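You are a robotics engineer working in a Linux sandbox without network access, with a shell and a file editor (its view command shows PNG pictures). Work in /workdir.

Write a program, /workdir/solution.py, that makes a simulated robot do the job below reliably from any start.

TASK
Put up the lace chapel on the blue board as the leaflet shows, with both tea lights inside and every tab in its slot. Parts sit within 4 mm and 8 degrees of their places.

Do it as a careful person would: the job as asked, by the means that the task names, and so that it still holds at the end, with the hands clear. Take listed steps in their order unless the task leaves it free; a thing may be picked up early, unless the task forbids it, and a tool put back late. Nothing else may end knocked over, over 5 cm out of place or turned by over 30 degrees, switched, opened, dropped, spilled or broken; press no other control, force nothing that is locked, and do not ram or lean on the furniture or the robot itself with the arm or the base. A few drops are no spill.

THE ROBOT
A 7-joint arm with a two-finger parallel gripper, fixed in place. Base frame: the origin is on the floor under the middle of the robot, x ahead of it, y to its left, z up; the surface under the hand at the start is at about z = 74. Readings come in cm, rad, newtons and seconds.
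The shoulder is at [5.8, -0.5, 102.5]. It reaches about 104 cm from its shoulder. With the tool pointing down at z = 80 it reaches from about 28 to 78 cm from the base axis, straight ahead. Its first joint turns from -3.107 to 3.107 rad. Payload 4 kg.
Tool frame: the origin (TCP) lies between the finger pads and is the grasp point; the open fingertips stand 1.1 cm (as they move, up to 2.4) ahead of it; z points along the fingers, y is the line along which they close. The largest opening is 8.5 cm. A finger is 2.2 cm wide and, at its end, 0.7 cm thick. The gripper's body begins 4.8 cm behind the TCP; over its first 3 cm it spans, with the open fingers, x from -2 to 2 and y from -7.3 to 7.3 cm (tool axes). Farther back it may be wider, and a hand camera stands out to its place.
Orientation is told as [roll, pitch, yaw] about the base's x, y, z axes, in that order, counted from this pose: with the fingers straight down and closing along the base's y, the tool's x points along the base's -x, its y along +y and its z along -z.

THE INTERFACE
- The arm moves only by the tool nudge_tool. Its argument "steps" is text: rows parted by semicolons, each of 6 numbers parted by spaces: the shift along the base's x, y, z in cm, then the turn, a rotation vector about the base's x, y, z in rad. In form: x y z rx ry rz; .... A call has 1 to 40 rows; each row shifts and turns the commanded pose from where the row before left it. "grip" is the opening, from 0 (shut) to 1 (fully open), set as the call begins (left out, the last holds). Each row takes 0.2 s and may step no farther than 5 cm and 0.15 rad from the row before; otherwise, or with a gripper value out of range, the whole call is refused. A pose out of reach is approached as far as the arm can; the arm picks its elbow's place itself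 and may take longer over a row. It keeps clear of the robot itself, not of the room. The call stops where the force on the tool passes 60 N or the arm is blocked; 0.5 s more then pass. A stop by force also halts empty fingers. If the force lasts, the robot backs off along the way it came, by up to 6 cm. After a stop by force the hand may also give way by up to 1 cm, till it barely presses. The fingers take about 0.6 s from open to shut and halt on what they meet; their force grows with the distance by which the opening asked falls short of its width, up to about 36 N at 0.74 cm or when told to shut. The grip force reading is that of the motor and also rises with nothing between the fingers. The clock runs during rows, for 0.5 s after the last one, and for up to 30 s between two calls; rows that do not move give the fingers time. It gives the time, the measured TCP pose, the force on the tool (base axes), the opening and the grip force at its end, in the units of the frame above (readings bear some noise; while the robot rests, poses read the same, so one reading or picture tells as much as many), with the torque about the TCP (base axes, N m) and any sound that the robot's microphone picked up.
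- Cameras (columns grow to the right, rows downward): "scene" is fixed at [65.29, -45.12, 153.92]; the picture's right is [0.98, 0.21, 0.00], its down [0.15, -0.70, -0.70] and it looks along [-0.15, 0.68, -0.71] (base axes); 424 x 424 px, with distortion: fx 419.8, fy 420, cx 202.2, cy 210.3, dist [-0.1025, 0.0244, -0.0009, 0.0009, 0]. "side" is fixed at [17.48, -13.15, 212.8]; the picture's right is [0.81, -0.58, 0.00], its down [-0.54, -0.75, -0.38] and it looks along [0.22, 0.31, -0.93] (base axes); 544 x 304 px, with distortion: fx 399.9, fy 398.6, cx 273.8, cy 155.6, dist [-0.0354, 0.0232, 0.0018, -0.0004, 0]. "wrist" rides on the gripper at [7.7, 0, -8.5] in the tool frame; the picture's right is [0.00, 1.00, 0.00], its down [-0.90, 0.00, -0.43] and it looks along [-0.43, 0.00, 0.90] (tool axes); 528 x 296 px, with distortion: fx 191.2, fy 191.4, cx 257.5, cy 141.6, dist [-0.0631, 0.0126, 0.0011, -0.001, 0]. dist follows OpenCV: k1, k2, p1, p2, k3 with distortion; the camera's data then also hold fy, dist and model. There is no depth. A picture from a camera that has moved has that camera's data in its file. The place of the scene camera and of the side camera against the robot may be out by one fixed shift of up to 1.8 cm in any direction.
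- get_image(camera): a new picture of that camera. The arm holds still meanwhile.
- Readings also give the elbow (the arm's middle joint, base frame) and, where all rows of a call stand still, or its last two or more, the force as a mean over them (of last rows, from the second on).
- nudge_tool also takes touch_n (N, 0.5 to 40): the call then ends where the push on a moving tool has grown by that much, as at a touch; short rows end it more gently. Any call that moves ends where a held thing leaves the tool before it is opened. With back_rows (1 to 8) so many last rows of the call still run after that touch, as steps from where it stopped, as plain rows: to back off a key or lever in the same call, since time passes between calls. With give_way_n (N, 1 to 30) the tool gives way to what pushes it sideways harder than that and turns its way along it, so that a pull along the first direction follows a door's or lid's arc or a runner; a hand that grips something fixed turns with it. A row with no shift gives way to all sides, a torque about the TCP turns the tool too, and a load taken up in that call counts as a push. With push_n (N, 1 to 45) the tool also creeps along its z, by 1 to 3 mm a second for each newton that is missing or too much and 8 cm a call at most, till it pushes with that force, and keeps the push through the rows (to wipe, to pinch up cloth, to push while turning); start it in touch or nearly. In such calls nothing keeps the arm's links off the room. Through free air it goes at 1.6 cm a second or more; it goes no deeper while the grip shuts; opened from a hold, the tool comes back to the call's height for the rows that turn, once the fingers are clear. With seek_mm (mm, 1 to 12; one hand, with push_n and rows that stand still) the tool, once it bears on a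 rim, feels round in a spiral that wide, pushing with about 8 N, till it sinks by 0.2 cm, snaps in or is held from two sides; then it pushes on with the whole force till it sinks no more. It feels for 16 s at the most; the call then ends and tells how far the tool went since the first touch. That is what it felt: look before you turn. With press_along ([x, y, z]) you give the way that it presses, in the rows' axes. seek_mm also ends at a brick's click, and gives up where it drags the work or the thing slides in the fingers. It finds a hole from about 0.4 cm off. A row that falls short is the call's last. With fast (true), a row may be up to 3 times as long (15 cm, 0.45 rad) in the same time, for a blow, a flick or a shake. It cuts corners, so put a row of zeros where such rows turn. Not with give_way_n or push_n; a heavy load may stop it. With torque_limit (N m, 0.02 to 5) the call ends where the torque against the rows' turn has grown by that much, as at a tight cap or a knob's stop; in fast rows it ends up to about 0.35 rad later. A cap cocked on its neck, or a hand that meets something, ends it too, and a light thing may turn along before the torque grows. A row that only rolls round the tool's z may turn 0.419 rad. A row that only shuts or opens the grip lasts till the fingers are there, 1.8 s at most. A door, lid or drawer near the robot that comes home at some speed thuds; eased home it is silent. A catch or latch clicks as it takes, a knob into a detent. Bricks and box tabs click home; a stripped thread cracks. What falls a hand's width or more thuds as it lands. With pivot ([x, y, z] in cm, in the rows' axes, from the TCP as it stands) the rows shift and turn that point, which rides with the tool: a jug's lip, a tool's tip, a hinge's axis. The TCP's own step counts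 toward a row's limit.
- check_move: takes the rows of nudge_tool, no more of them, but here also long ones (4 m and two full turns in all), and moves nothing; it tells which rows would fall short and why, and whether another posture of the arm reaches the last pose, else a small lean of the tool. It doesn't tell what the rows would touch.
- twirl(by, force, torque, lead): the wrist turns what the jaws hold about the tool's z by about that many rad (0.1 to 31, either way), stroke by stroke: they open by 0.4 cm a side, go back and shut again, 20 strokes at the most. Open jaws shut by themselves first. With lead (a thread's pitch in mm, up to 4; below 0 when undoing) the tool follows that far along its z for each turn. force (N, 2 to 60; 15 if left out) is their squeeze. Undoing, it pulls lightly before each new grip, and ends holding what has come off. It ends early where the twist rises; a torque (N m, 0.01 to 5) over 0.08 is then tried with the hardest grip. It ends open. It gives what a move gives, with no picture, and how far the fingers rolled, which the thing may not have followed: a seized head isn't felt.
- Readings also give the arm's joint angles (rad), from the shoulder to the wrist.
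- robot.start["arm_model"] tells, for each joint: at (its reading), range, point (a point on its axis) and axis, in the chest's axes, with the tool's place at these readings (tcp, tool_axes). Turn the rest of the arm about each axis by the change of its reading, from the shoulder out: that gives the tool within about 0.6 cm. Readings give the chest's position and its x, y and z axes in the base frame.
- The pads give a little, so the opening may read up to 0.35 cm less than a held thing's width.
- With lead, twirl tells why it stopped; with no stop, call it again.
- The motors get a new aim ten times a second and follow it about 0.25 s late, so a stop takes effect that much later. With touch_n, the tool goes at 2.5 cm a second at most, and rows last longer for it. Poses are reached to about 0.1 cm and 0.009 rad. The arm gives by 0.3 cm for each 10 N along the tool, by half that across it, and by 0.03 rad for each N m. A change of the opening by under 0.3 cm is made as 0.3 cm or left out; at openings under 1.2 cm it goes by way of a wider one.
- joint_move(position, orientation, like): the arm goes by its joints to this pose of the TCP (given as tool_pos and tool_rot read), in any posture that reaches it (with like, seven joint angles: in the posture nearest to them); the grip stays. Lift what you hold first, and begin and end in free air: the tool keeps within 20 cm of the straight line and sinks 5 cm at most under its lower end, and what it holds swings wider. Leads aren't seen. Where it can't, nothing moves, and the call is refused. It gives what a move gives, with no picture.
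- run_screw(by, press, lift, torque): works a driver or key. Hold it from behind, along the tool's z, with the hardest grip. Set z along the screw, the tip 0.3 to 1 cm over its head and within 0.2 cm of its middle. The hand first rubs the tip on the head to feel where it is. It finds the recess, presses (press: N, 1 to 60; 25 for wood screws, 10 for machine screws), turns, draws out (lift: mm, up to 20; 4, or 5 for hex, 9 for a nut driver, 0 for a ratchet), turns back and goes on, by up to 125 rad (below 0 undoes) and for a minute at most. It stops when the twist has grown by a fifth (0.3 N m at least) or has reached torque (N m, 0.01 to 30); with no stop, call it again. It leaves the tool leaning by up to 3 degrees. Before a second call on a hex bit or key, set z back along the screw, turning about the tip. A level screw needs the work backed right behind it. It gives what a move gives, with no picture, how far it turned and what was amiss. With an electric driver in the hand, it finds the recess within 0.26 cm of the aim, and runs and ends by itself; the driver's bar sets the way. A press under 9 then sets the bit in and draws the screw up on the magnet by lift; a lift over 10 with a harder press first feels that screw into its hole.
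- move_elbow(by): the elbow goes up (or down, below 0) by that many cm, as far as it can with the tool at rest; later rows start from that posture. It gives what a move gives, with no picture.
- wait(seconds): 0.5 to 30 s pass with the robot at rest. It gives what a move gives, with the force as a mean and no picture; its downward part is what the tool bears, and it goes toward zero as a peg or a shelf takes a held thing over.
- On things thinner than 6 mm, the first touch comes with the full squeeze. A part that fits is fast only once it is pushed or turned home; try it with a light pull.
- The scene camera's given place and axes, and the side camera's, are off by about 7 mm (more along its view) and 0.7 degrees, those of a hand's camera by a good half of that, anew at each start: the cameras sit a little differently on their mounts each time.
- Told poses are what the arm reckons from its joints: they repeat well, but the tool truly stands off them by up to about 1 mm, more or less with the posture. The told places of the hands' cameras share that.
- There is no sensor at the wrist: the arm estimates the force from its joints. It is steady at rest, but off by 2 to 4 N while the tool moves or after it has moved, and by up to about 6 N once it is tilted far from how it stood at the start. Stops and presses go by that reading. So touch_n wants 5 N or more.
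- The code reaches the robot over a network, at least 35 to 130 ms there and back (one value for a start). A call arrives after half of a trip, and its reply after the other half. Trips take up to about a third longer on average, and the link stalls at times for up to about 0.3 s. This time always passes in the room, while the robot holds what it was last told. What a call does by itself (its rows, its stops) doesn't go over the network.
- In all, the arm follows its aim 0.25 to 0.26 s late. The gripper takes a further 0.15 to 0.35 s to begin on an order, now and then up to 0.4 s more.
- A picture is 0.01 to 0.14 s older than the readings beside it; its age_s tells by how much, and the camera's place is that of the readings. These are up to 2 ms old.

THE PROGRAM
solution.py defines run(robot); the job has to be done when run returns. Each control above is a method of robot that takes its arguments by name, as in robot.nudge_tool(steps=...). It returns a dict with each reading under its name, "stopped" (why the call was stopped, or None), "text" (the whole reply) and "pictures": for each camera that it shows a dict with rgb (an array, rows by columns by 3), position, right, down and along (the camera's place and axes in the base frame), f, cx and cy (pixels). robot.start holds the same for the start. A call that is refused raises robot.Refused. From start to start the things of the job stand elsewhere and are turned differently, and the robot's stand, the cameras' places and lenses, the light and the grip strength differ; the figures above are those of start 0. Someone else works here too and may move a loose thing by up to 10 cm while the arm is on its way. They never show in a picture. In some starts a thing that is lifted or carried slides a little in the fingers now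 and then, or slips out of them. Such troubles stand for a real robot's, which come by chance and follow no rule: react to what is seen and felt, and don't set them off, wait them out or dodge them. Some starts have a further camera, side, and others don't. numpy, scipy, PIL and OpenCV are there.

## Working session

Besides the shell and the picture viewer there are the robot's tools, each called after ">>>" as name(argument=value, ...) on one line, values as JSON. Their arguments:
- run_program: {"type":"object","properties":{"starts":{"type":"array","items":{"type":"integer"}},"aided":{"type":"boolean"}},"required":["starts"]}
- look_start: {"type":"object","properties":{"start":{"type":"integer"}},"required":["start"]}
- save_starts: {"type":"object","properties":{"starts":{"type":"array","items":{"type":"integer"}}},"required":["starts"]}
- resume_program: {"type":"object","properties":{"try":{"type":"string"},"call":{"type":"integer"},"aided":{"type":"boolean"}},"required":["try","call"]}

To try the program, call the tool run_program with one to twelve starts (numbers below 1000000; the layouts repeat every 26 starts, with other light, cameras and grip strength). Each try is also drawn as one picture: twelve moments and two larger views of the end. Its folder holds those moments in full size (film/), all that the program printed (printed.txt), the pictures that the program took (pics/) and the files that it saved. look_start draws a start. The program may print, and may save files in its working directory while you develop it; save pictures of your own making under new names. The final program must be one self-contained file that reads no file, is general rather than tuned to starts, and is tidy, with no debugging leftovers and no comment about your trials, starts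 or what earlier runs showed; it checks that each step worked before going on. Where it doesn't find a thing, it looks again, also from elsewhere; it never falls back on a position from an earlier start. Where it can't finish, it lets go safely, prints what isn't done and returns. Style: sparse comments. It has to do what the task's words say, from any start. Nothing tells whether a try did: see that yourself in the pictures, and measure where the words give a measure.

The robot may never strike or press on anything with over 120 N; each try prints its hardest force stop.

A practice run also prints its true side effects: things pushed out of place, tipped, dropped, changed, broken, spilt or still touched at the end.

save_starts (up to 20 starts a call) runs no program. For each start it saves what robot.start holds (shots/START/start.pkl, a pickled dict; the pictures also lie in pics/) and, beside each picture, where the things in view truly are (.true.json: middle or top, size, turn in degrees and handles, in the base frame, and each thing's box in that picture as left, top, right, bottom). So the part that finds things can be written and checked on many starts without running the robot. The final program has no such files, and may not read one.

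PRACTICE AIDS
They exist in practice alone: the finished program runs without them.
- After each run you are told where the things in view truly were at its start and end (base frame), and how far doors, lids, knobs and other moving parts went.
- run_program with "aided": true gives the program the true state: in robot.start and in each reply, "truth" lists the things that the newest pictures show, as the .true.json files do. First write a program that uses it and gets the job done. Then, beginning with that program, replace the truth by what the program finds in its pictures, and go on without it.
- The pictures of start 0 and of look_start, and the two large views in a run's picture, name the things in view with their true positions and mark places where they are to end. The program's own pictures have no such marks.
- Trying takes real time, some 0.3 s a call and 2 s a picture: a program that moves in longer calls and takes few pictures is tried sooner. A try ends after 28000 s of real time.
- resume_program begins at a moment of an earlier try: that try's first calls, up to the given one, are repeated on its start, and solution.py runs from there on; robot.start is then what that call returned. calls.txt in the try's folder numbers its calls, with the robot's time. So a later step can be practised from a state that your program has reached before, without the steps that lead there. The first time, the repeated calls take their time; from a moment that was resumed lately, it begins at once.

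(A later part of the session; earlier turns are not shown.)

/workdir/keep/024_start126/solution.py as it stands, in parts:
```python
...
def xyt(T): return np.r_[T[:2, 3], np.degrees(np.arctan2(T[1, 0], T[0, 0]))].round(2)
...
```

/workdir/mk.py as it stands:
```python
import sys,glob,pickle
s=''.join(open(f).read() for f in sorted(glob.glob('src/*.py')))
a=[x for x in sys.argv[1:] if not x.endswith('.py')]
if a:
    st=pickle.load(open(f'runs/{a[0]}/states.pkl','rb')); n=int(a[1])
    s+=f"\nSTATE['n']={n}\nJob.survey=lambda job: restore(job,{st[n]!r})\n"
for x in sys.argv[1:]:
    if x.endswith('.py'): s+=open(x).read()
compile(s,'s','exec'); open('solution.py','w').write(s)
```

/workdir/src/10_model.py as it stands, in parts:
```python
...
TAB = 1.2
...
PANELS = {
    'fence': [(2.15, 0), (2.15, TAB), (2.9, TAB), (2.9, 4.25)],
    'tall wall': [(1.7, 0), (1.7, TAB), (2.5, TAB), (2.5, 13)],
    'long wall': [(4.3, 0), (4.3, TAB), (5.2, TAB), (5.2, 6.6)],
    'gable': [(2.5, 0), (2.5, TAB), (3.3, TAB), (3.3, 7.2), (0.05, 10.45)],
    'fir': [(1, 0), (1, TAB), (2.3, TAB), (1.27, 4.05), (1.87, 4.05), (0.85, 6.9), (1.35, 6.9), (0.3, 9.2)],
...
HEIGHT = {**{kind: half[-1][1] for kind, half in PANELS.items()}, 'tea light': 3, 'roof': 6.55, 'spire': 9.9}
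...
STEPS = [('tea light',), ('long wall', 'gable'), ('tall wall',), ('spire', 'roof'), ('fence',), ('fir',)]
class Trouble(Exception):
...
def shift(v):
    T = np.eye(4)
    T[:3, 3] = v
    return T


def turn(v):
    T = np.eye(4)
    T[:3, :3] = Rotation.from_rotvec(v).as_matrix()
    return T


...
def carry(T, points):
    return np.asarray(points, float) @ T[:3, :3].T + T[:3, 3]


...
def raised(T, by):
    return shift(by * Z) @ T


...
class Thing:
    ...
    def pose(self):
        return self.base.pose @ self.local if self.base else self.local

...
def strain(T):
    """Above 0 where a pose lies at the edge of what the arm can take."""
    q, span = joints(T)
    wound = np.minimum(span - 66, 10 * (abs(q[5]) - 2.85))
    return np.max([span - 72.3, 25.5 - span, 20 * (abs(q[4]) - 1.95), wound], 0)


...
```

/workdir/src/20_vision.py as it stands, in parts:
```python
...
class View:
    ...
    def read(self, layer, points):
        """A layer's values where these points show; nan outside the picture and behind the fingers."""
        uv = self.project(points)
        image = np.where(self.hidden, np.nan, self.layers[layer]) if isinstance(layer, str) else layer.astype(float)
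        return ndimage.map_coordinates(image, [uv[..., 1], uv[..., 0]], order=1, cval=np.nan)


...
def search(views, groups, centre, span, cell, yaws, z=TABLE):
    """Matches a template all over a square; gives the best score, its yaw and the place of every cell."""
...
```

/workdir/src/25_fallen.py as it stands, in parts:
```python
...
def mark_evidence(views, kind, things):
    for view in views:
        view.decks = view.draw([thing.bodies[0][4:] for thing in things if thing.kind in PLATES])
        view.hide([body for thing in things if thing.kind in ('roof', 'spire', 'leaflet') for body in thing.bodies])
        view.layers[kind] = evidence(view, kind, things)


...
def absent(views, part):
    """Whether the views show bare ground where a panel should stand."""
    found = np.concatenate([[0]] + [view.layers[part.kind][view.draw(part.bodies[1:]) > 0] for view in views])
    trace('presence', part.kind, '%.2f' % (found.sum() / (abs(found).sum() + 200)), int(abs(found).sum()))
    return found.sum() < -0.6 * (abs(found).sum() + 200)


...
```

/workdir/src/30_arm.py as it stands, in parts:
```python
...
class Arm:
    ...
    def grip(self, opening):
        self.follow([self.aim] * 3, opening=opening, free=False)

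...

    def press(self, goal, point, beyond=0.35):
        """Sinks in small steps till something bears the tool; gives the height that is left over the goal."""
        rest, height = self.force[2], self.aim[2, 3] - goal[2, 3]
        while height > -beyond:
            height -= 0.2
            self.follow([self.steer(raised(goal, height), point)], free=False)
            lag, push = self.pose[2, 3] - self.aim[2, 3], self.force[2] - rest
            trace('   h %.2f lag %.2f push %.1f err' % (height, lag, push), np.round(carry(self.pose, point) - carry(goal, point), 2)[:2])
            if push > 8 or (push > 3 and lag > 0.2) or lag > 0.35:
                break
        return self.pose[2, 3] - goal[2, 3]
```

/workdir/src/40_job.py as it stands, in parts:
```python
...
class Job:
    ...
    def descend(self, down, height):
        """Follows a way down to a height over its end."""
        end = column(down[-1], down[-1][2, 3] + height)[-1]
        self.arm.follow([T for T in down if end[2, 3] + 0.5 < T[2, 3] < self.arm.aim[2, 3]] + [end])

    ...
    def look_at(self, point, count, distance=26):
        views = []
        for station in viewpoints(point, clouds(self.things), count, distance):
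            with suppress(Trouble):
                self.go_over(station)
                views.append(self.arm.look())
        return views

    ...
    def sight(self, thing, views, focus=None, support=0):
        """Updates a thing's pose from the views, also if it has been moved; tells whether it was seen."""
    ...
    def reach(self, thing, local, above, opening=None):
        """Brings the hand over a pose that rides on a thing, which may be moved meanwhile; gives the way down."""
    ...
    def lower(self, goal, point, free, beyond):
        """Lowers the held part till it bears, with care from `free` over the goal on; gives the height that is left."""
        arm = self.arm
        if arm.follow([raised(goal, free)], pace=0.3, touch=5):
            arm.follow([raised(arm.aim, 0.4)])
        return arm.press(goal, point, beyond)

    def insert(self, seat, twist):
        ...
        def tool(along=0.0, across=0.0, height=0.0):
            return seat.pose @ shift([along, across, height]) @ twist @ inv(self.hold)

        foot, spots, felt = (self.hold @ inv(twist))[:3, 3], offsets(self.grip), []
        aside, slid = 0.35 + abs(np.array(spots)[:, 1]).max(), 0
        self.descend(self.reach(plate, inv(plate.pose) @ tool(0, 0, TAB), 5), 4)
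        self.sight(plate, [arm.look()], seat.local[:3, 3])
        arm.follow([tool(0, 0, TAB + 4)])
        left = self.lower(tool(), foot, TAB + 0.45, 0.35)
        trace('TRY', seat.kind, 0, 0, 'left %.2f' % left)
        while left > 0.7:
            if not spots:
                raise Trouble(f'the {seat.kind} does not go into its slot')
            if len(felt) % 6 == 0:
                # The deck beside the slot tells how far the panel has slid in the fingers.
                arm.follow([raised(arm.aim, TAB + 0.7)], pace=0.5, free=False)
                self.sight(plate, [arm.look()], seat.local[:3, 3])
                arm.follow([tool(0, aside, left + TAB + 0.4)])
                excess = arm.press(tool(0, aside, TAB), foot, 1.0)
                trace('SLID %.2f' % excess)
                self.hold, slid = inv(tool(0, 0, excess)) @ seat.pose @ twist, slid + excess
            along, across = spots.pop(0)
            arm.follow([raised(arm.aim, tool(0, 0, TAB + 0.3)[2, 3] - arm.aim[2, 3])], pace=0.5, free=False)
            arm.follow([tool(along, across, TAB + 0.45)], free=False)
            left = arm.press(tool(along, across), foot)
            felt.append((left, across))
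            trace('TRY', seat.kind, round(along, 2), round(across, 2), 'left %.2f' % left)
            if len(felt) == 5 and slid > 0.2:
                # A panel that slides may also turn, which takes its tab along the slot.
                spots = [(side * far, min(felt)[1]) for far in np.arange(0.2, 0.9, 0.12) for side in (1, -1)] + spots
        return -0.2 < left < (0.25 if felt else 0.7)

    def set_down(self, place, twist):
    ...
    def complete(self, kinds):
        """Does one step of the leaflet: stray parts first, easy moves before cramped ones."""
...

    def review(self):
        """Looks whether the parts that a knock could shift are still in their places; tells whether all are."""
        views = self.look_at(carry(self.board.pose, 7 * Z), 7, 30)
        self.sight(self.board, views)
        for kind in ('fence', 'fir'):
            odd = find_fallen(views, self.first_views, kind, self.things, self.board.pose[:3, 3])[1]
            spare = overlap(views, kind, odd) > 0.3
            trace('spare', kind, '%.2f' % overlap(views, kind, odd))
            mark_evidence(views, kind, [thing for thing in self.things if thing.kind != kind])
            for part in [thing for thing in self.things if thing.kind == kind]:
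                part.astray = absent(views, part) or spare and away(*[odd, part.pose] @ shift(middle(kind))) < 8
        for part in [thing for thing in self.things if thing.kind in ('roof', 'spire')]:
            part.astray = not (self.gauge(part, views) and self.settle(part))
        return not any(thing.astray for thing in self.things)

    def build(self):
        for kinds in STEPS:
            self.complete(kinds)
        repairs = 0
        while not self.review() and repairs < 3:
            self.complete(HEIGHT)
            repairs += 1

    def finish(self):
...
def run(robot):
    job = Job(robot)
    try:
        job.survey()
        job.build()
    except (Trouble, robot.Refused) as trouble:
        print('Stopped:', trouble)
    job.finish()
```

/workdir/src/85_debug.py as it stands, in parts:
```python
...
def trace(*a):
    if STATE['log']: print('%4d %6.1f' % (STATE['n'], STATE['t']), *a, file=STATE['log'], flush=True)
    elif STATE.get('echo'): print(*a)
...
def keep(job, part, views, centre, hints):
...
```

```bash
cd /workdir && python3 - <<'E'
import glob
ps=sorted(glob.glob('keep/pics676/*_wrist.png'))[1:]
L=[l.split() for l in open('runs/075_start676/calls.txt')]
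G=[l for l in L if l[3]=='get_image']
m={g[0]:p.split('/')[-1][:3] for g,p in zip(G,ps)}
for a,b in zip(L,L[1:]):
    if 408<int(b[0])<435 or 120<int(b[0])<160: print(b[0],'%.1f'%(float(b[1])-float(a[1])),b[3][:5],m.get(b[0],''),end=' | ')
E
echo; python3 - <<'E'
import glob,re,numpy as np
# first tries with ordinary grips: last press step
rows=[]
for f in glob.glob('/workdir/runs/0[4-7]*/log.txt'):
    L=open(f).read().split('\n')
    for i,l in enumerate(L):
        m=re.search(r'TRY (.*) 0 0 left (\S+)',l)
        if m and float(m[2])<0.7:
            h=re.search(r'h (\S+) lag (\S+) push (\S+)',L[i-1])
            if h: rows.append((float(m[2]),*map(float,h.groups()),m[1],f.split('/')[-2]))
a=np.array([r[:4] for r in rows]); print(len(a))
borne=(a[:,3]>8)|((a[:,3]>3)&(a[:,2]>0.2))|(a[:,2]>0.35)
print('not borne',(~borne).sum()); 
for r,b in zip(rows,borne):
    if not b: print(r)
print(np.percentile(a[:,0],[0,0.5,1,5,50,95,99,100]))
E
```

```text
121 0.8 nudge  | 122 0.8 nudge  | 123 0.8 nudge  | 124 0.8 nudge  | 125 0.8 nudge  | 126 0.7 nudge  | 127 0.8 nudge  | 128 0.8 nudge  | 129 1.4 nudge  | 130 2.0 nudge  | 131 3.0 nudge  | 132 0.0 get_i 158 | 133 1.1 nudge  | 134 0.1 get_i 160 | 135 0.8 nudge  | 136 2.7 nudge  | 137 1.8 nudge  | 138 1.6 nudge  | 139 0.0 get_i 166 | 140 4.1 nudge  | 141 0.1 get_i 168 | 142 1.4 nudge  | 143 0.1 get_i 170 | 144 0.9 nudge  | 145 3.0 nudge  | 146 0.8 nudge  | 147 0.7 nudge  | 148 0.8 nudge  | 149 0.8 nudge  | 150 1.0 nudge  | 151 0.8 nudge  | 152 0.8 nudge  | 153 0.8 nudge  | 154 0.8 nudge  | 155 0.8 nudge  | 156 1.6 nudge  | 157 2.0 nudge  | 158 3.3 nudge  | 159 0.1 get_i 188 | 409 6.5 nudge  | 410 0.1 get_i 457 | 411 2.3 nudge  | 412 0.1 get_i 459 | 413 0.8 nudge  | 414 3.0 nudge  | 415 0.8 nudge  | 416 0.8 nudge  | 417 0.7 nudge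  | 418 0.8 nudge  | 419 0.8 nudge  | 420 0.8 nudge  | 421 0.8 nudge  | 422 0.8 nudge  | 423 0.8 nudge  | 424 0.8 nudge  | 425 0.8 nudge  | 426 1.5 nudge  | 427 2.0 nudge  | 428 3.9 nudge  | 429 1.6 move_  | 430 0.1 get_i 478 | 431 1.8 nudge  | 432 0.1 get_i 480 | 433 0.8 nudge  | 434 1.7 nudge  | 
993
not borne 30
(0.04, -0.17, 0.2, 3.7, 'fir', '067_start631')
(-0.02, -0.35, 0.33, 2.6, 'fir', '047_start564')
(0.25, 0.05, 0.2, 3.4, 'tall wall', '051_start577')
(0.03, -0.17, 0.2, 3.1, 'fir', '065_start629')
(0.24, 0.04, 0.2, 4.3, 'long wall', '076_start20')
(-0.03, -0.36, 0.33, 2.6, 'long wall', '048_start576')
(0.04, -0.16, 0.2, 6.6, 'fir', '067_start599')
(0.05, -0.15, 0.2, 4.4, 'fir', '067_start599')
(0.05, -0.15, 0.2, 6.9, 'fence', '047_start546')
(0.04, -0.16, 0.2, 3.5, 'gable', '047_start539')
(-0.01, -0.36, 0.35, 3.0, 'long wall', '047_start539')
(-0.25, -0.37, 0.12, -0.9, 'fence', '061_start617')
(0.05, -0.15, 0.2, 5.0, 'fir', '061_start617')
(0.05, -0.15, 0.2, 4.6, 'tall wall', '076_start9')
(-0.03, -0.36, 0.33, 1.1, 'tall wall', '054_start589')
(0.04, -0.16, 0.2, 4.4, 'tall wall', '041_start540')
(0.23, 0.03, 0.2, 5.0, 'fence', '047_start537')
(0.44, 0.24, 0.2, 3.1, 'fir', '047_start537')
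(0.04, -0.16, 0.2, 3.6, 'long wall', '061_start622')
(0.05, -0.15, 0.2, 4.7, 'fence', '041_start541')
(0.05, -0.15, 0.2, 3.9, 'gable', '055_start593')
(0.05, -0.15, 0.2, 5.1, 'long wall', '055_start593')
(0.05, -0.15, 0.2, 5.2, 'fence', '055_start599')
(0.0, -0.35, 0.35, 2.9, 'fir', '041_start532')
(0.05, -0.15, 0.2, 3.6, 'tall wall', '054_start590')
(0.05, -0.15, 0.2, 6.0, 'fir', '065_start639')
(0.04, -0.16, 0.2, 4.3, 'fir', '068_start601')
(0.05, -0.15, 0.2, 3.1, 'gable', '041_start536')
(-0.05, -0.35, 0.3, 2.0, 'long wall', '044_start564')
(0.05, -0.15, 0.2, 5.7, 'tall wall', '076_start24')
[-0.32   -0.1    -0.07   -0.04    0.      0.304   0.6008  0.68  ]
```

```bash
cd /workdir && for r in 032_start392 048_start577 055_start594 061_start617; do echo "=== $r"; grep -B14 -A60 "TRY.*left -0.[2-9]" runs/$r/log.txt | grep -vE "go over|sight|fit |others" | cut -c1-190 | head -19; grep -B400 "TRY.*left -0.[2-9]" runs/$r/log.txt | grep -E "gripped|==|RESCUE|chain" | tail -2 | cut -c1-160; done
```

```text
=== 032_start392
 640  851.0    h 1.25 lag -0.08 push 1.1 err [-0.01  0.05]
 641  851.7    h 1.05 lag 0.05 push 3.7 err [ 0.02 -0.05]
 642  852.5    h 0.85 lag 0.23 push 5.6 err [-0.    0.02]
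 642  852.5 TRY fir 0.0 0.09 left 1.08
 645  854.9    h 1.45 lag -0.14 push 0.7 err [ 0.02 -0.05]
 646  855.7    h 1.25 lag -0.04 push 0.0 err [0.01 0.02]
 647  856.4    h 1.05 lag -0.10 push 0.1 err [ 0.01 -0.03]
 648  857.3    h 0.85 lag -0.09 push 1.5 err [-0.01  0.05]
 649  858.1    h 0.65 lag -0.01 push 3.6 err [0.05 0.04]
 650  858.8    h 0.45 lag 0.19 push 5.2 err [0.04 0.06]
 651  859.6    h 0.25 lag -0.04 push 2.0 err [-0.01  0.  ]
 652  860.3    h 0.05 lag -0.08 push 0.5 err [-0.02 -0.03]
 653  861.1    h -0.15 lag -0.05 push 1.6 err [-0.   -0.02]
 654  861.9    h -0.35 lag 0.11 push 3.7 err [ 0.03 -0.03]
 654  861.9 TRY fir 0.09 0.0 left -0.24
 657  866.0 CHECK fir [0. 0. 0.] [ 0.  0. -0.]
 657  866.0 plan cost 0.2
 657  866.0 == fir [ 71.41 -11.4  130.39] to [ 13.4  -0.5 180. ] grasp [-0.   0.   7.7] lean 0 cost 0.2
 664  878.4 gripped 0.23 [ 0.024 -0.016 -0.024 -0.002 -0.001  0.001] [-1.1  0.6 -0.3] q [-0.091  1.056  0.237  0.848 -0.215  1.255 -0.59 ]
 587  793.0 == fir [ 68.5  -13.8  130.21] to [-13.4   4.5   0. ] grasp [-1.   0.   9.1] lean 0 cost 4.9
 594  804.5 gripped 0.23 [-0.009 -0.01   0.056  0.001 -0.002 -0.003] [-0.9 -0.2 -0.7] q [-0.143  0.997  0.227  0.93  -0.202  1.234 -0.534]
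=== 048_start577
 485  721.1    h 1.45 lag 0.03 push 0.7 err [-0.01 -0.01]
 486  721.9    h 1.25 lag 0.09 push 0.6 err [0.02 0.01]
 487  722.7    h 1.05 lag 0.09 push 1.0 err [-0.   -0.01]
 488  723.5    h 0.85 lag 0.03 push 0.0 err [ 0.02 -0.01]
 489  724.2    h 0.65 lag 0.03 push 0.2 err [-0.    0.01]
 490  725.0    h 0.45 lag 0.15 push 2.9 err [0.04 0.02]
 491  725.8    h 0.25 lag 0.06 push 0.5 err [-0.   -0.01]
 492  726.6    h 0.05 lag 0.03 push 0.8 err [0.   0.02]
 493  727.4    h -0.15 lag 0.12 push 0.7 err [-0.02 -0.  ]
 494  728.1    h -0.35 lag 0.06 push 0.9 err [0.   0.02]
 495  728.9    h -0.55 lag 0.24 push 4.9 err [0.01 0.03]
 495  728.9 TRY fence 0 0 left -0.31
 502  741.5 !! {'out of reach, approached as far as the arm can': 'row 1'}
 515  760.8 FOUND 1.63 ('fence', [[0.761, 0.649, -0.005, 52.552], [-0.649, 0.761, -0.008, 15.492], [-0.002, 0.009, 1.0, 74.732], [0.0, 0.0, 0.0, 1.0]])
 515  760.8 CHECK fence [-0.02  0.    0.13] [-0.  -0.1  0. ]
 515  760.8 plan cost 3.2
 515  760.8 == fence [ 26.85  39.53 133.49] to [ -5.6  -6.2 180. ] grasp [ 2.1 -0.   4.3] lean 23 cost 3.2
 522  784.9 gripped 0.24 [ 0.009  0.001 -0.002 -0.002  0.    -0.001] [-1.3 -0.5  0.6] q [ 1.279  0.82  -0.11   1.618  0.482  1.     0.642]
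 531  802.2    h 1.44 lag -0.05 push 0.8 err [0.02 0.05]
 470  670.7 RESCUE cost 0.4 = pick 0.2 (own 0.0) put 0.2 then 0.0 w (0.25, 1.3) at [-0.   0.   4.1] dir [ 0.  0. -1.] to fence board
 475  700.5 gripped 0.24 [-0.007  0.007 -0.044  0.002 -0.001 -0.001] [0.7 0.  0.8] q [ 0.97   0.654 -0.211  1.962  0.26   0.552  0.967]
=== 055_start594
 216  325.3    h 0.45 lag 0.18 push 3.7 err [ 0.04 -0.09]
 217  326.1    h 0.25 lag 0.25 push 6.7 err [ 0.03 -0.02]
 217  326.1 SLID 0.50
 220  328.8    h 1.45 lag -0.03 push -0.3 err [0.07 0.02]
 221  329.6    h 1.25 lag 0.03 push 0.4 err [-0.07 -0.02]
 222  330.4    h 1.05 lag 0.01 push -0.5 err [0.05 0.01]
 223  331.2    h 0.85 lag -0.01 push -0.3 err [ 0.01 -0.  ]
 224  332.0    h 0.65 lag 0.01 push 0.3 err [ 0.01 -0.04]
 225  332.8    h 0.45 lag 0.18 push 3.5 err [ 0.04 -0.06]
 226  333.6    h 0.25 lag -0.01 push -0.1 err [ 0.03 -0.13]
 227  334.4    h 0.05 lag 0.04 push 3.2 err [ 0.03 -0.13]
 228  335.2    h -0.15 lag 0.16 push 4.7 err [ 0.04 -0.1 ]
 229  336.1    h -0.35 lag 0.17 push 2.6 err [ 0.01 -0.04]
 230  336.9    h -0.55 lag 0.23 push 3.6 err [0.01 0.  ]
 230  336.9 TRY long wall 0 0 left -0.32
 233  341.4 CHECK long wall [0. 0. 0.] [0. 0. 0.]
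 233  341.4 plan cost 4.3
 233  341.4 == tall wall [58.46  9.01 89.99] to [-6.8  5.6  0. ] grasp [ 0.  -0.  11.5] lean 0 cost 1.0
 240  354.4 gripped 0.25 [ 0.032  0.055 -0.024 -0.002  0.    -0.005] [ 1.4 -2.6  0.4] q [-0.038  0.738 -0.361  1.452  0.286  1.004  1.173]
 189  294.5 == long wall [ 47.3  -43.27  87.95] to [  3.9  -0.8 180. ] grasp [3.  0.  5.1] lean 4 cost 2.6
 196  304.5 gripped 0.25 [ 0.01   0.067 -0.049 -0.001  0.    -0.001] [ 2.4 -1.4  0.9] q [-0.623  0.92   0.344  1.281 -0.363  1.045 -0.571]
=== 061_start617
 549  821.5 snap lifted
 556  836.8    h 1.43 lag 0.01 push -0.8 err [0.01 0.09]
 557  837.7    h 1.23 lag -0.06 push -1.1 err [-0.04 -0.02]
 558  838.5    h 1.03 lag -0.07 push -0.8 err [-0.02 -0.  ]
 559  840.0    h 0.83 lag 0.07 push -2.2 err [-0.01 -0.  ]
 560  840.8    h 0.63 lag 0.06 push -2.2 err [0.02 0.03]
 561  841.6    h 0.43 lag 0.12 push -1.6 err [0.01 0.04]
 562  842.4    h 0.23 lag 0.10 push -0.9 err [0.   0.01]
 563  843.2    h 0.03 lag 0.12 push -1.3 err [-0.01 -0.03]
 564  844.0    h -0.17 lag 0.01 push -1.5 err [-0.02 -0.05]
 565  844.7    h -0.37 lag 0.12 push -0.9 err [-0.02 -0.06]
 565  844.7 TRY fence 0 0 left -0.25
 584  871.3 FOUND 1.95 ('fence', [[-0.915, -0.404, -0.007, 67.612], [0.404, -0.915, -0.002, 20.286], [-0.006, -0.005, 1.0, 74.707], [0.0, 0.0, 0.0, 1.0]])
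 584  871.3 CHECK fence [-0.05  0.    0.11] [ 0.   0.3 -0. ]
 584  871.3 plan cost 1.7
 584  871.3 == fence [ 32.44  37.92 136.21] to [  5.6  -6.2 180. ] grasp [ 0.1 -0.   4.1] lean 4 cost 1.0
 591  892.2 gripped 0.23 [ 0.007 -0.001  0.031  0.     0.    -0.   ] [ 2.6  1.8 -0.9] q [ 0.909  0.714 -0.141  1.773  0.241  0.686  1.173]
 593  893.9 ALONG narrow rack [139.  56.   1.] [-0.02 -0.04 -0.09] [ 0.3 -1.1 -3.1]
 600  910.4    h 1.44 lag 0.03 push 0.1 err [ 0.06 -0.02]
 542  790.9 RESCUE cost 0.4 = pick 0.3 (own 0.0) put 0.1 then 0.0 w (0.25, 1.3) at [-0.   0.   4.1] dir [ 0.  0. -1.] to fence board
 547  819.9 gripped 0.23 [-0.047  0.063 -0.02  -0.001 -0.001  0.005] [2.  0.2 1.2] q [ 0.852  0.668 -0.176  1.915  0.199  0.574  1.225]
```

```bash
cd /workdir && grep -n "press(" src/*.py && python3 - <<'E'
p='src/40_job.py'; s=open(p).read()
def rep(a,b):
    global s
    assert s.count(a)==1,a
    s=s.replace(a,b)
rep("left = self.lower(tool(), foot, TAB + 0.45, 0.35)\n        trace","left = self.lower(tool(), foot, TAB + 0.45, 1)\n        trace")
rep("arm.press(tool(0, aside, TAB), foot, 1.0)","arm.press(tool(0, aside, TAB), foot, 1)")
rep("arm.press(tool(along, across), foot)","arm.press(tool(along, across), foot, 1)")
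rep("        return -0.2 < left < (0.25 if felt else 0.7)\n","""        if left < -0.75:
            raise Trouble(f'the {seat.kind} gives way in the fingers')
        return -0.15 < left < (0.25 if felt else 0.7)
""")
rep('''    def review(self):
        """Looks whether the parts that a knock could shift are still in their places; tells whether all are."""
        views = self.look_at(carry(self.board.pose, 7 * Z), 7, 30)
        self.sight(self.board, views)
        for kind''','''    def review_walls(self, views):
        for part in [thing for thing in self.things if thing.kind in PANELS and thing.root is self.board]:
            mark_evidence(views, part.kind, [thing for thing in self.things if thing is not part])
            part.astray = absent(views, part)

    def review_rest(self, views):
        for kind''')
rep('''        return not any(thing.astray for thing in self.things)

    def build(self):
        for kinds in STEPS:
            self.complete(kinds)
        repairs = 0
        while not self.review() and repairs < 3:
            self.complete(HEIGHT)
            repairs += 1
''','''
    def build(self, steps, review):
        """Does some of the leaflet's steps, then looks whether their parts are in place and mends what is not."""
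        for kinds in steps:
            self.complete(kinds)
        for _ in range(4):
            self.complete(sum(steps, ()))
            views = self.look_at(carry(self.board.pose, 7 * Z), 7, 30)
            self.sight(self.board, views)
            keep(self, self.board, views, None, None)
            review(views)
            if not any(thing.astray for thing in self.things):
                return
''')
rep("        job.build()\n","        job.build(STEPS[:3], job.review_walls)\n        job.build(STEPS[3:], job.review_rest)\n")
open(p,'w').write(s)
p='src/30_arm.py'; s=open(p).read(); rep("def press(self, goal, point, beyond=0.35):","def press(self, goal, point, beyond):"); open(p,'w').write(s)
E
cat > x/swung2.py <<'E'

_ins=Job.insert; _done=Counter()
def _swung(job,seat,twist):
    rng=np.random.default_rng(int(abs(job.board.pose[0,3])*2)+int(abs(job.board.pose[1,3])))
    kind,which=[('tall wall',4),('tall wall',4),('tall wall',4),('gable',2),('tall wall',4),('long wall',2)][rng.integers(6)]; side=rng.choice([-1,1])
    if not job.grip.run and seat.kind==kind:
        _done[seat.kind]+=1
        if _done[seat.kind]==which:
            tip=shift(1.2*Z); arm,plate=job.arm,seat.base
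            opts=[tip@turn(s*0.58*Y)@inv(tip)@job.hold for s in (side,-side)]
            job.hold=min(opts,key=lambda h:max(0.3,strain(raised(seat.pose@twist@inv(h),6)))); trace('FORCED swung',kind,xyt(seat.local))
            def tool(h): return seat.pose@shift([0,0,h])@twist@inv(job.hold)
            job.descend(job.reach(plate,inv(plate.pose)@tool(TAB),5),4)
            trace('left',job.lower(tool(0),job.hold[:3,3],TAB+.45,1))
            return True
    return _ins(job,seat,twist)
Job.insert=_swung
_build=Job.build
Job.build=lambda job,steps,review: _build(job,steps,review) if ('tall wall',) in steps else None
E
python3 mk.py x/swung2.py; sed -n '/^def viewpoints/,/^def /p' src/40_job.py
```

```text
src/30_arm.py:34:        with suppress(Short):
src/30_arm.py:37:            with suppress(self.robot.Refused):
src/30_arm.py:84:    def press(self, goal, point, beyond=0.35):
src/40_job.py:474:        with suppress(Short):
src/40_job.py:520:            with suppress(self.arm.robot.Refused):
src/40_job.py:528:            with suppress(Trouble):
src/40_job.py:710:        return arm.press(goal, point, beyond)
src/40_job.py:734:                excess = arm.press(tool(0, aside, TAB), foot, 1.0)
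src/40_job.py:740:            left = arm.press(tool(along, across), foot)
src/40_job.py:765:        with suppress(Trouble):
src/40_job.py:767:        with suppress(Trouble):
src/40_job.py:900:            with suppress(Trouble):
src/40_job.py:976:        with suppress(Trouble, self.arm.robot.Refused):
def viewpoints(point, obstacles, count, distance=26):
    """Tool poses that show a point from directions as unlike each other as the arm and the room allow."""
    azimuth = np.arctan2(point[1], point[0] - SHOULDER[0])
    ways = np.concatenate([circle(np.sin(a), np.cos(a), 12) for a in np.radians([3, 25, 40, 52])])
    hands = np.array([turn(azimuth * Z) @ turn(-tilt * Y) @ turn((PI + spin) * Z) @ DOWN @ shift(-CAMERA)
                      for spin in (0, 0.8, -0.8, 1.6, -1.6) for tilt in (0, 0.35, 0.7, -0.3)])
    poses = (np.array([shift(point + distance * way) for way in ways])[:, None] @ hands).reshape(-1, 4, 4)
    x, y, z = (inv(poses @ LENS) @ np.r_[point, 1])[:, :3].T
    poses = poses[(abs(x) < 0.9 * z) & (abs(y + 0.3 * z) < 0.22 * z) & (strain(poses) < -0.5)]
    poses = poses[clearance(poses, 5.2, obstacles) > 3]
    if not len(poses):
        return []
    eyes, chosen = (poses @ LENS)[:, :3, 3], [0]
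    while len(chosen) < count:
        chosen.append(norm(eyes[:, None] - eyes[chosen], axis=-1).min(1).round(1).argmax())
    return [poses[i] for i in [0] + sorted(set(chosen) - {0}, key=lambda i: joints(poses[i])[0][5])]


def low_way(poses, hold, things, area):
```

>>> run_program(starts=[1,2,5,7,10,13,17,22])

```text
start 1: the program ran to its end; ended at 512 s after 346 calls; force stops 0; side effects: none; picture: runs/078_start1/film.png
truly, at the start (base frame, cm): blue slotted board middle [48.0, -20.2, 75.1], turned -105.0 degrees; lace fence middle [35.5, 3.4, 76.8], turned -90.0 degrees; lace fence middle [39.3, 3.4, 76.8], turned -90.0 degrees; lace fence middle [43.1, 3.4, 76.8], turned -90.0 degrees; lace fence middle [46.9, 3.4, 76.8], turned -90.0 degrees; tall lace wall middle [50.8, 3.4, 81.1], turned -90.0 degrees; tall lace wall middle [54.6, 3.5, 81.1], turned -90.0 degrees; tall lace wall middle [58.4, 3.5, 81.1], turned -90.0 degrees; tall lace wall middle [62.2, 3.5, 81.1], turned -90.0 degrees; lace fir middle [28.3, -48.5, 79.2], turned -87.0 degrees; lace fir middle [32.1, -48.2, 79.2], turned -87.0 degrees; lace fir middle [35.8, -48.0, 79.2], turned -87.0 degrees; long lace wall middle [39.6, -47.8, 77.9], turned -87.0 degrees; long lace wall middle [43.4, -47.6, 77.9], turned -87.0 degrees; lace gable middle [47.2, -47.4, 79.9], turned -87.0 degrees; lace gable middle [51.0, -47.2, 79.9], turned -87.0 degrees
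truly, at the end (base frame, cm): blue slotted board middle [48.0, -20.2, 75.1], turned -105.0 degrees; lace fence middle [35.6, 3.4, 76.8], turned -90.0 degrees; lace fence middle [39.4, 3.4, 76.8], turned -90.0 degrees; lace fence middle [43.2, 3.4, 76.8], turned -90.0 degrees; lace fence middle [47.0, 3.4, 76.8], turned -90.0 degrees; tall lace wall middle [51.8, -16.9, 81.1], turned 165.0 degrees; tall lace wall middle [49.6, -13.5, 81.1], turned 75.0 degrees; tall lace wall middle [53.2, -11.4, 81.1], turned 165.0 degrees; tall lace wall middle [55.0, -14.9, 81.1], turned 75.0 degrees; lace fir middle [28.2, -48.4, 79.2], turned -87.0 degrees; lace fir middle [32.0, -48.2, 79.2], turned -87.0 degrees; lace fir middle [35.8, -48.0, 79.2], turned -87.0 degrees; long lace wall middle [46.3, -23.7, 77.9], turned -105.0 degrees; long lace wall middle [53.2, -25.5, 77.9], turned -105.0 degrees; lace gable middle [48.3, -30.0, 79.9], turned -15.0 degrees; lace gable middle [51.1, -19.3, 79.9], turned -15.0 degrees
Not in place: 1 x spire, 1 x roof, 4 x fence, 3 x fir

start 2: the program ran to its end; ended at 910 s after 493 calls; force stops 0; side effects: none; picture: runs/078_start2/film.png
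truly, at the start (base frame, cm): blue slotted board middle [61.3, 10.5, 75.1], turned -123.0 degrees; lace fence middle [30.3, 21.8, 76.8], turned -45.0 degrees; lace fence middle [33.0, 24.5, 76.8], turned -45.0 degrees; lace fence middle [35.7, 27.2, 76.8], turned -45.0 degrees; lace fence middle [38.4, 29.9, 76.8], turned -45.0 degrees; tall lace wall middle [41.2, 32.7, 81.1], turned -45.0 degrees; tall lace wall middle [43.9, 35.4, 81.1], turned -45.0 degrees; tall lace wall middle [46.5, 38.1, 81.1], turned -45.0 degrees; tall lace wall middle [49.2, 40.7, 81.1], turned -45.0 degrees; lace fir middle [65.6, -16.3, 79.2], turned -50.0 degrees; lace fir middle [68.5, -13.8, 79.2], turned -50.0 degrees; lace fir middle [71.4, -11.4, 79.2], turned -50.0 degrees; long lace wall middle [74.3, -8.9, 77.9], turned -50.0 degrees; long lace wall middle [77.2, -6.5, 77.9], turned -50.0 degrees; lace gable middle [80.1, -4.0, 79.9], turned -50.0 degrees; lace gable middle [83.0, -1.6, 79.9], turned -50.0 degrees
truly, at the end (base frame, cm): blue slotted board middle [61.3, 10.5, 75.1], turned -123.0 degrees; lace fence middle [30.3, 21.8, 76.8], turned -45.0 degrees; lace fence middle [33.0, 24.5, 76.8], turned -45.0 degrees; lace fence middle [35.7, 27.2, 76.8], turned -45.0 degrees; lace fence middle [38.4, 29.9, 76.8], turned -45.0 degrees; tall lace wall middle [66.0, 12.5, 81.1], turned -33.0 degrees; tall lace wall middle [65.0, 16.2, 81.1], turned 57.0 degrees; tall lace wall middle [68.8, 17.2, 81.1], turned -33.0 degrees; tall lace wall middle [69.7, 13.2, 81.1], turned 57.0 degrees; lace fir middle [65.5, -16.3, 79.2], turned -50.0 degrees; lace fir middle [68.4, -13.9, 79.2], turned -50.0 degrees; lace fir middle [71.3, -11.5, 79.2], turned -50.0 degrees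; long lace wall middle [69.3, 3.5, 75.2], turned 57.0 degrees; long lace wall middle [58.5, 7.6, 77.9], turned 57.0 degrees; lace gable middle [58.5, 1.1, 79.9], turned -33.0 degrees; lace gable middle [64.5, 10.3, 79.9], turned -33.0 degrees
Not in place: 1 x spire, 1 x roof, 4 x fence, 3 x fir

start 5: the program ran to its end; ended at 492 s after 342 calls; force stops 0; side effects: none; picture: runs/078_start5/film.png
truly, at the start (base frame, cm): blue slotted board middle [47.4, 28.0, 75.1], turned -40.0 degrees; lace fence middle [18.6, 31.8, 76.8], turned -47.0 degrees; lace fence middle [21.4, 34.4, 76.8], turned -47.0 degrees; lace fence middle [24.2, 37.0, 76.8], turned -47.0 degrees; lace fence middle [26.9, 39.6, 76.8], turned -47.0 degrees; tall lace wall middle [29.8, 42.3, 81.1], turned -47.0 degrees; tall lace wall middle [32.6, 44.9, 81.1], turned -47.0 degrees; tall lace wall middle [35.3, 47.5, 81.1], turned -47.0 degrees; tall lace wall middle [38.1, 50.1, 81.1], turned -47.0 degrees; lace fir middle [60.0, -4.7, 79.2], turned -33.0 degrees; lace fir middle [62.1, -1.5, 79.2], turned -33.0 degrees; lace fir middle [64.2, 1.7, 79.2], turned -33.0 degrees; long lace wall middle [66.2, 4.8, 77.9], turned -33.0 degrees; long lace wall middle [68.3, 8.0, 77.9], turned -33.0 degrees; lace gable middle [70.4, 11.2, 79.9], turned -33.0 degrees; lace gable middle [72.5, 14.4, 79.9], turned -33.0 degrees
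truly, at the end (base frame, cm): blue slotted board middle [47.3, 28.0, 75.1], turned -40.0 degrees; lace fence middle [18.6, 31.7, 76.8], turned -46.0 degrees; lace fence middle [21.3, 34.3, 76.8], turned -46.0 degrees; lace fence middle [24.1, 36.9, 76.8], turned -46.0 degrees; lace fence middle [26.8, 39.5, 76.8], turned -46.0 degrees; tall lace wall middle [45.4, 30.0, 78.1], turned 140.0 degrees; tall lace wall middle [42.1, 32.2, 81.1], turned 140.0 degrees; tall lace wall middle [41.8, 36.3, 81.1], turned -130.0 degrees; tall lace wall middle [45.6, 36.6, 81.1], turned 140.0 degrees; lace fir middle [60.0, -4.9, 79.2], turned -33.0 degrees; lace fir middle [62.0, -1.7, 79.2], turned -33.0 degrees; lace fir middle [64.1, 1.5, 79.2], turned -33.0 degrees; long lace wall middle [49.8, 24.9, 77.9], turned -40.0 degrees; long lace wall middle [54.4, 30.4, 77.9], turned -40.0 degrees; lace gable middle [56.3, 24.1, 79.9], turned 50.0 degrees; lace gable middle [48.0, 31.0, 79.9], turned 50.0 degrees
Not in place: 1 x spire, 1 x roof, 4 x fence, 3 x fir

start 7: the program ran to its end; ended at 486 s after 340 calls; force stops 0; side effects: none; picture: runs/078_start7/film.png
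truly, at the start (base frame, cm): blue slotted board middle [45.7, 26.4, 75.1], turned -40.0 degrees; lace fence middle [18.8, 32.9, 76.8], turned -45.0 degrees; lace fence middle [21.4, 35.6, 76.8], turned -45.0 degrees; lace fence middle [24.1, 38.3, 76.8], turned -45.0 degrees; lace fence middle [26.8, 41.0, 76.8], turned -45.0 degrees; tall lace wall middle [29.5, 43.8, 81.1], turned -45.0 degrees; tall lace wall middle [32.2, 46.5, 81.1], turned -45.0 degrees; tall lace wall middle [34.9, 49.2, 81.1], turned -45.0 degrees; tall lace wall middle [37.5, 51.9, 81.1], turned -45.0 degrees; lace fir middle [58.0, 2.8, 79.2], turned -53.0 degrees; lace fir middle [61.1, 5.1, 79.2], turned -53.0 degrees; lace fir middle [64.1, 7.4, 79.2], turned -53.0 degrees; long lace wall middle [67.2, 9.6, 77.9], turned -53.0 degrees; long lace wall middle [70.2, 11.9, 77.9], turned -53.0 degrees; lace gable middle [73.3, 14.2, 79.9], turned -53.0 degrees; lace gable middle [76.3, 16.4, 79.9], turned -53.0 degrees
truly, at the end (base frame, cm): blue slotted board middle [45.7, 26.4, 75.1], turned -40.0 degrees; lace fence middle [18.7, 32.8, 76.8], turned -44.0 degrees; lace fence middle [21.4, 35.5, 76.8], turned -44.0 degrees; lace fence middle [24.0, 38.2, 76.8], turned -44.0 degrees; lace fence middle [26.7, 40.9, 76.8], turned -44.0 degrees; tall lace wall middle [38.8, 26.7, 75.9], turned -145.0 degrees; tall lace wall middle [44.6, 31.0, 81.1], turned -130.0 degrees; tall lace wall middle [40.3, 34.6, 81.1], turned -130.0 degrees; tall lace wall middle [44.2, 35.1, 81.1], turned 140.0 degrees; lace fir middle [58.0, 2.8, 79.2], turned -53.0 degrees; lace fir middle [61.0, 5.1, 79.2], turned -53.0 degrees; lace fir middle [64.1, 7.4, 79.2], turned -53.0 degrees; long lace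 wall middle [48.2, 23.2, 77.9], turned -40.0 degrees; long lace wall middle [52.8, 28.8, 77.9], turned -40.0 degrees; lace gable middle [54.7, 22.5, 79.9], turned 50.0 degrees; lace gable middle [46.3, 29.5, 79.9], turned 50.0 degrees
Not in place: 1 x spire, 1 x roof, 4 x fence, 3 x fir

start 10: the program ran to its end; ended at 505 s after 343 calls; force stops 0; side effects: none; picture: runs/078_start10/film.png
truly, at the start (base frame, cm): blue slotted board middle [46.4, -27.4, 75.1], turned -156.0 degrees; lace fence middle [30.1, -7.2, 76.8], turned -88.0 degrees; lace fence middle [33.9, -7.1, 76.8], turned -88.0 degrees; lace fence middle [37.7, -6.9, 76.8], turned -88.0 degrees; lace fence middle [41.5, -6.8, 76.8], turned -88.0 degrees; tall lace wall middle [45.5, -6.6, 81.1], turned -88.0 degrees; tall lace wall middle [49.3, -6.4, 81.1], turned -88.0 degrees; tall lace wall middle [53.1, -6.3, 81.1], turned -88.0 degrees; tall lace wall middle [56.9, -6.1, 81.1], turned -88.0 degrees; lace fir middle [39.1, -58.4, 79.2], turned -86.0 degrees; lace fir middle [42.9, -58.2, 79.2], turned -86.0 degrees; lace fir middle [46.7, -57.9, 79.2], turned -86.0 degrees; long lace wall middle [50.5, -57.6, 77.9], turned -86.0 degrees; long lace wall middle [54.3, -57.4, 77.9], turned -86.0 degrees; lace gable middle [58.1, -57.1, 79.9], turned -86.0 degrees; lace gable middle [61.9, -56.8, 79.9], turned -86.0 degrees
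truly, at the end (base frame, cm): blue slotted board middle [46.4, -27.3, 75.1], turned -157.0 degrees; lace fence middle [30.2, -7.2, 76.8], turned -88.0 degrees; lace fence middle [34.0, -7.1, 76.8], turned -88.0 degrees; lace fence middle [37.8, -6.9, 76.8], turned -88.0 degrees; lace fence middle [41.6, -6.8, 76.8], turned -88.0 degrees; tall lace wall middle [51.1, -31.1, 78.1], turned 23.0 degrees; tall lace wall middle [52.6, -24.6, 81.1], turned 23.0 degrees; tall lace wall middle [56.4, -26.0, 81.1], turned -67.0 degrees; tall lace wall middle [55.0, -29.9, 81.1], turned 23.0 degrees; lace fir middle [39.1, -58.4, 79.2], turned -86.0 degrees; lace fir middle [42.9, -58.2, 79.2], turned -86.0 degrees; lace fir middle [46.7, -57.9, 79.2], turned -86.0 degrees; long lace wall middle [45.4, -34.7, 77.9], turned 23.0 degrees; long lace wall middle [42.5, -28.1, 77.9], turned 23.0 degrees; lace gable middle [48.8, -29.4, 79.9], turned -67.0 degrees; lace gable middle [38.9, -33.6, 79.9], turned 113.0 degrees
Not in place: 1 x spire, 1 x roof, 4 x fence, 3 x fir

start 13: the program ran to its end; ended at 559 s after 371 calls; force stops 0; side effects: none; picture: runs/078_start13/film.png
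truly, at the start (base frame, cm): blue slotted board middle [46.3, -10.4, 75.1], turned -172.0 degrees; lace fence middle [35.5, 9.2, 76.8], turned -91.0 degrees; lace fence middle [39.3, 9.1, 76.8], turned -91.0 degrees; lace fence middle [43.1, 9.0, 76.8], turned -91.0 degrees; lace fence middle [46.9, 9.0, 76.8], turned -91.0 degrees; tall lace wall middle [50.8, 8.9, 81.1], turned -91.0 degrees; tall lace wall middle [54.6, 8.8, 81.1], turned -91.0 degrees; tall lace wall middle [58.4, 8.7, 81.1], turned -91.0 degrees; tall lace wall middle [62.2, 8.6, 81.1], turned -91.0 degrees; lace fir middle [35.2, -29.8, 79.2], turned -92.0 degrees; lace fir middle [39.0, -30.0, 79.2], turned -92.0 degrees; lace fir middle [42.8, -30.1, 79.2], turned -92.0 degrees; long lace wall middle [46.6, -30.2, 77.9], turned -92.0 degrees; long lace wall middle [50.4, -30.4, 77.9], turned -92.0 degrees; lace gable middle [54.1, -30.5, 79.9], turned -92.0 degrees; lace gable middle [57.9, -30.6, 79.9], turned -92.0 degrees
truly, at the end (base frame, cm): blue slotted board middle [46.3, -10.4, 75.1], turned -172.0 degrees; lace fence middle [35.4, 9.2, 76.8], turned -91.0 degrees; lace fence middle [39.2, 9.1, 76.8], turned -91.0 degrees; lace fence middle [43.0, 9.0, 76.8], turned -91.0 degrees; lace fence middle [46.8, 9.0, 76.8], turned -91.0 degrees; tall lace wall middle [50.2, -10.2, 78.3], turned -151.0 degrees; tall lace wall middle [52.9, -9.2, 81.1], turned -172.0 degrees; tall lace wall middle [56.2, -11.8, 81.1], turned 98.0 degrees; tall lace wall middle [53.8, -14.9, 81.1], turned -172.0 degrees; lace fir middle [35.2, -29.8, 79.2], turned -92.0 degrees; lace fir middle [39.0, -30.0, 79.2], turned -92.0 degrees; lace fir middle [42.8, -30.1, 79.2], turned -92.0 degrees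; long lace wall middle [43.3, -17.3, 77.9], turned 8.0 degrees; long lace wall middle [42.3, -10.1, 77.9], turned 8.0 degrees; lace gable middle [37.4, -14.5, 79.9], turned -82.0 degrees; lace gable middle [48.3, -12.9, 79.9], turned -82.0 degrees
Not in place: 1 x spire, 1 x roof, 4 x fence, 3 x fir

start 17: the program ran to its end; ended at 971 s after 565 calls; force stops 0; side effects: none; picture: runs/078_start17/film.png
truly, at the start (base frame, cm): blue slotted board middle [52.6, 32.6, 75.1], turned -45.0 degrees; lace fence middle [25.2, 36.6, 76.8], turned -42.0 degrees; lace fence middle [27.7, 39.4, 76.8], turned -42.0 degrees; lace fence middle [30.3, 42.3, 76.8], turned -42.0 degrees; lace fence middle [32.8, 45.1, 76.8], turned -42.0 degrees; tall lace wall middle [35.4, 48.0, 81.1], turned -42.0 degrees; tall lace wall middle [37.9, 50.9, 81.1], turned -42.0 degrees; tall lace wall middle [40.4, 53.7, 81.1], turned -42.0 degrees; tall lace wall middle [43.0, 56.6, 81.1], turned -42.0 degrees; lace fir middle [65.9, 1.7, 79.2], turned -37.0 degrees; lace fir middle [68.2, 4.7, 79.2], turned -37.0 degrees; lace fir middle [70.5, 7.8, 79.2], turned -37.0 degrees; long lace wall middle [72.8, 10.8, 77.9], turned -37.0 degrees; long lace wall middle [75.1, 13.8, 77.9], turned -37.0 degrees; lace gable middle [77.3, 16.9, 79.9], turned -37.0 degrees; lace gable middle [79.6, 19.9, 79.9], turned -37.0 degrees
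truly, at the end (base frame, cm): blue slotted board middle [52.6, 32.6, 75.1], turned -45.0 degrees; lace fence middle [25.2, 36.6, 76.8], turned -42.0 degrees; lace fence middle [27.7, 39.4, 76.8], turned -42.0 degrees; lace fence middle [30.2, 42.2, 76.8], turned -42.0 degrees; lace fence middle [32.8, 45.1, 76.8], turned -42.0 degrees; tall lace wall middle [49.8, 35.5, 78.3], turned 135.0 degrees; tall lace wall middle [47.7, 37.3, 81.1], turned 135.0 degrees; tall lace wall middle [47.8, 41.5, 81.1], turned -135.0 degrees; tall lace wall middle [51.7, 41.3, 81.1], turned 135.0 degrees; lace fir middle [67.9, 0.7, 79.2], turned -46.0 degrees; lace fir middle [70.6, 3.4, 79.2], turned -46.0 degrees; lace fir middle [73.3, 6.0, 79.2], turned -46.0 degrees; long lace wall middle [59.9, 34.4, 77.9], turned -45.0 degrees; long lace wall middle [54.8, 29.3, 77.9], turned 135.0 degrees; lace gable middle [61.2, 27.9, 79.9], turned 45.0 degrees; lace gable middle [53.4, 35.7, 79.9], turned 45.0 degrees
Not in place: 1 x spire, 1 x roof, 4 x fence, 3 x fir

start 22: the program ran to its end; ended at 502 s after 334 calls; force stops 0; side effects: none; picture: runs/078_start22/film.png
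truly, at the start (base frame, cm): blue slotted board middle [47.7, -15.0, 75.1], turned -80.0 degrees; lace fence middle [31.9, 9.0, 76.8], turned -90.0 degrees; lace fence middle [35.7, 9.0, 76.8], turned -90.0 degrees; lace fence middle [39.5, 9.0, 76.8], turned -90.0 degrees; lace fence middle [43.3, 9.0, 76.8], turned -90.0 degrees; tall lace wall middle [47.2, 9.0, 81.1], turned -90.0 degrees; tall lace wall middle [51.0, 9.0, 81.1], turned -90.0 degrees; tall lace wall middle [54.8, 9.0, 81.1], turned -90.0 degrees; tall lace wall middle [58.6, 9.0, 81.1], turned -90.0 degrees; lace fir middle [35.9, -42.9, 79.2], turned -92.0 degrees; lace fir middle [39.7, -43.0, 79.2], turned -92.0 degrees; lace fir middle [43.5, -43.1, 79.2], turned -92.0 degrees; long lace wall middle [47.3, -43.3, 77.9], turned -92.0 degrees; long lace wall middle [51.1, -43.4, 77.9], turned -92.0 degrees; lace gable middle [54.9, -43.5, 79.9], turned -92.0 degrees; lace gable middle [58.7, -43.7, 79.9], turned -92.0 degrees
truly, at the end (base frame, cm): blue slotted board middle [47.6, -15.0, 75.1], turned -80.0 degrees; lace fence middle [31.8, 9.0, 76.8], turned -90.0 degrees; lace fence middle [35.6, 9.0, 76.8], turned -90.0 degrees; lace fence middle [39.4, 9.0, 76.8], turned -90.0 degrees; lace fence middle [43.2, 9.0, 76.8], turned -90.0 degrees; tall lace wall middle [49.7, -10.7, 81.1], turned -170.0 degrees; tall lace wall middle [46.4, -8.3, 81.1], turned 100.0 degrees; tall lace wall middle [48.7, -5.2, 81.1], turned -170.0 degrees; tall lace wall middle [52.0, -7.3, 81.1], turned 100.0 degrees; lace fir middle [35.8, -42.9, 79.2], turned -92.0 degrees; lace fir middle [39.6, -43.0, 79.2], turned -92.0 degrees; lace fir middle [43.4, -43.1, 79.2], turned -92.0 degrees; long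 lace wall middle [47.5, -18.9, 77.9], turned -80.0 degrees; long lace wall middle [54.6, -17.7, 77.9], turned -80.0 degrees; lace gable middle [54.2, -23.4, 79.3], turned 10.0 degrees; lace gable middle [50.1, -12.9, 79.9], turned 10.0 degrees
Not in place: 1 x spire, 1 x roof, 4 x fence, 3 x fir
```

```bash
cd /workdir && cp keep/final_075.py solution.py; mkdir -p keep/078; for r in runs/078_*; do n=${r##*start}; mkdir -p keep/078/$n; cp $r/*.pkl $r/log.txt keep/078/$n/; echo == $r; sed -n '/FORCED/,$p' $r/log.txt | grep -E "FORCED| left |TROUBLE|FOUND|PUSH|RESCUE" | grep -v TRY| cut -c1-130 | head -10; grep presence $r/log.txt | awk '{print $(NF-1)"/"$NF}' | tr '\n' ' '; echo; done
```

```text
== runs/078_start1
0.86/2150 0.86/8265 0.70/3958 0.93/4233 0.32/1553 0.90/2913 0.83/3505 0.68/1606 
== runs/078_start10
 308  452.8 FORCED swung tall wall [ -4.    2.8 -90. ]
 320  468.5 left 0.33755968379310275
0.84/5020 0.88/2549 0.92/4981 0.93/5255 0.81/2863 0.53/2057 0.81/2053 0.09/909 
== runs/078_start13
 339  504.7 FORCED swung tall wall [ -4.    2.8 -90. ]
 351  524.5 left 0.3049427953186381
0.83/1549 0.77/5659 0.87/3205 0.74/3853 0.45/2061 0.61/824 0.53/3447 -0.38/1573 
== runs/078_start17
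 534  922.5 FORCED swung tall wall [ -4.    2.8 -90. ]
 545  940.3 left 0.5481369214530076
0.86/1898 0.86/7628 0.89/3680 0.81/3646 0.51/1546 0.91/2394 0.83/2430 0.10/826 
== runs/078_start2
 354  703.4 FORCED swung long wall [3.9 6.4 0. ]
 362  717.9 left 3.2457860164822847
0.61/2246 0.79/3973 0.82/3788 -0.34/5486 0.80/1366 0.60/1128 0.83/1660 0.60/949 
== runs/078_start22
 139  237.2 FORCED swung gable [  9.4   2.8 -90. ]
 147  250.7 left 1.0662729859453464
0.80/2746 0.25/6394 0.51/6377 0.89/4444 -0.07/3077 0.77/3136 0.89/2342 0.27/1491 
== runs/078_start5
 307  438.8 FORCED swung tall wall [ -4.    2.8 -90. ]
 319  456.7 left 0.4362448201017912
0.83/2398 0.66/6600 0.56/4548 0.93/3762 -0.35/3419 0.61/3713 0.54/1991 -0.24/1216 
== runs/078_start7
 307  432.9 FORCED swung tall wall [ -6.8   0.  180. ]
 320  454.2 left 0.3275596829084151
0.84/2456 0.88/7250 0.83/4354 0.93/4277 0.41/2354 0.80/3733 0.24/1703 -0.49/2948 
```

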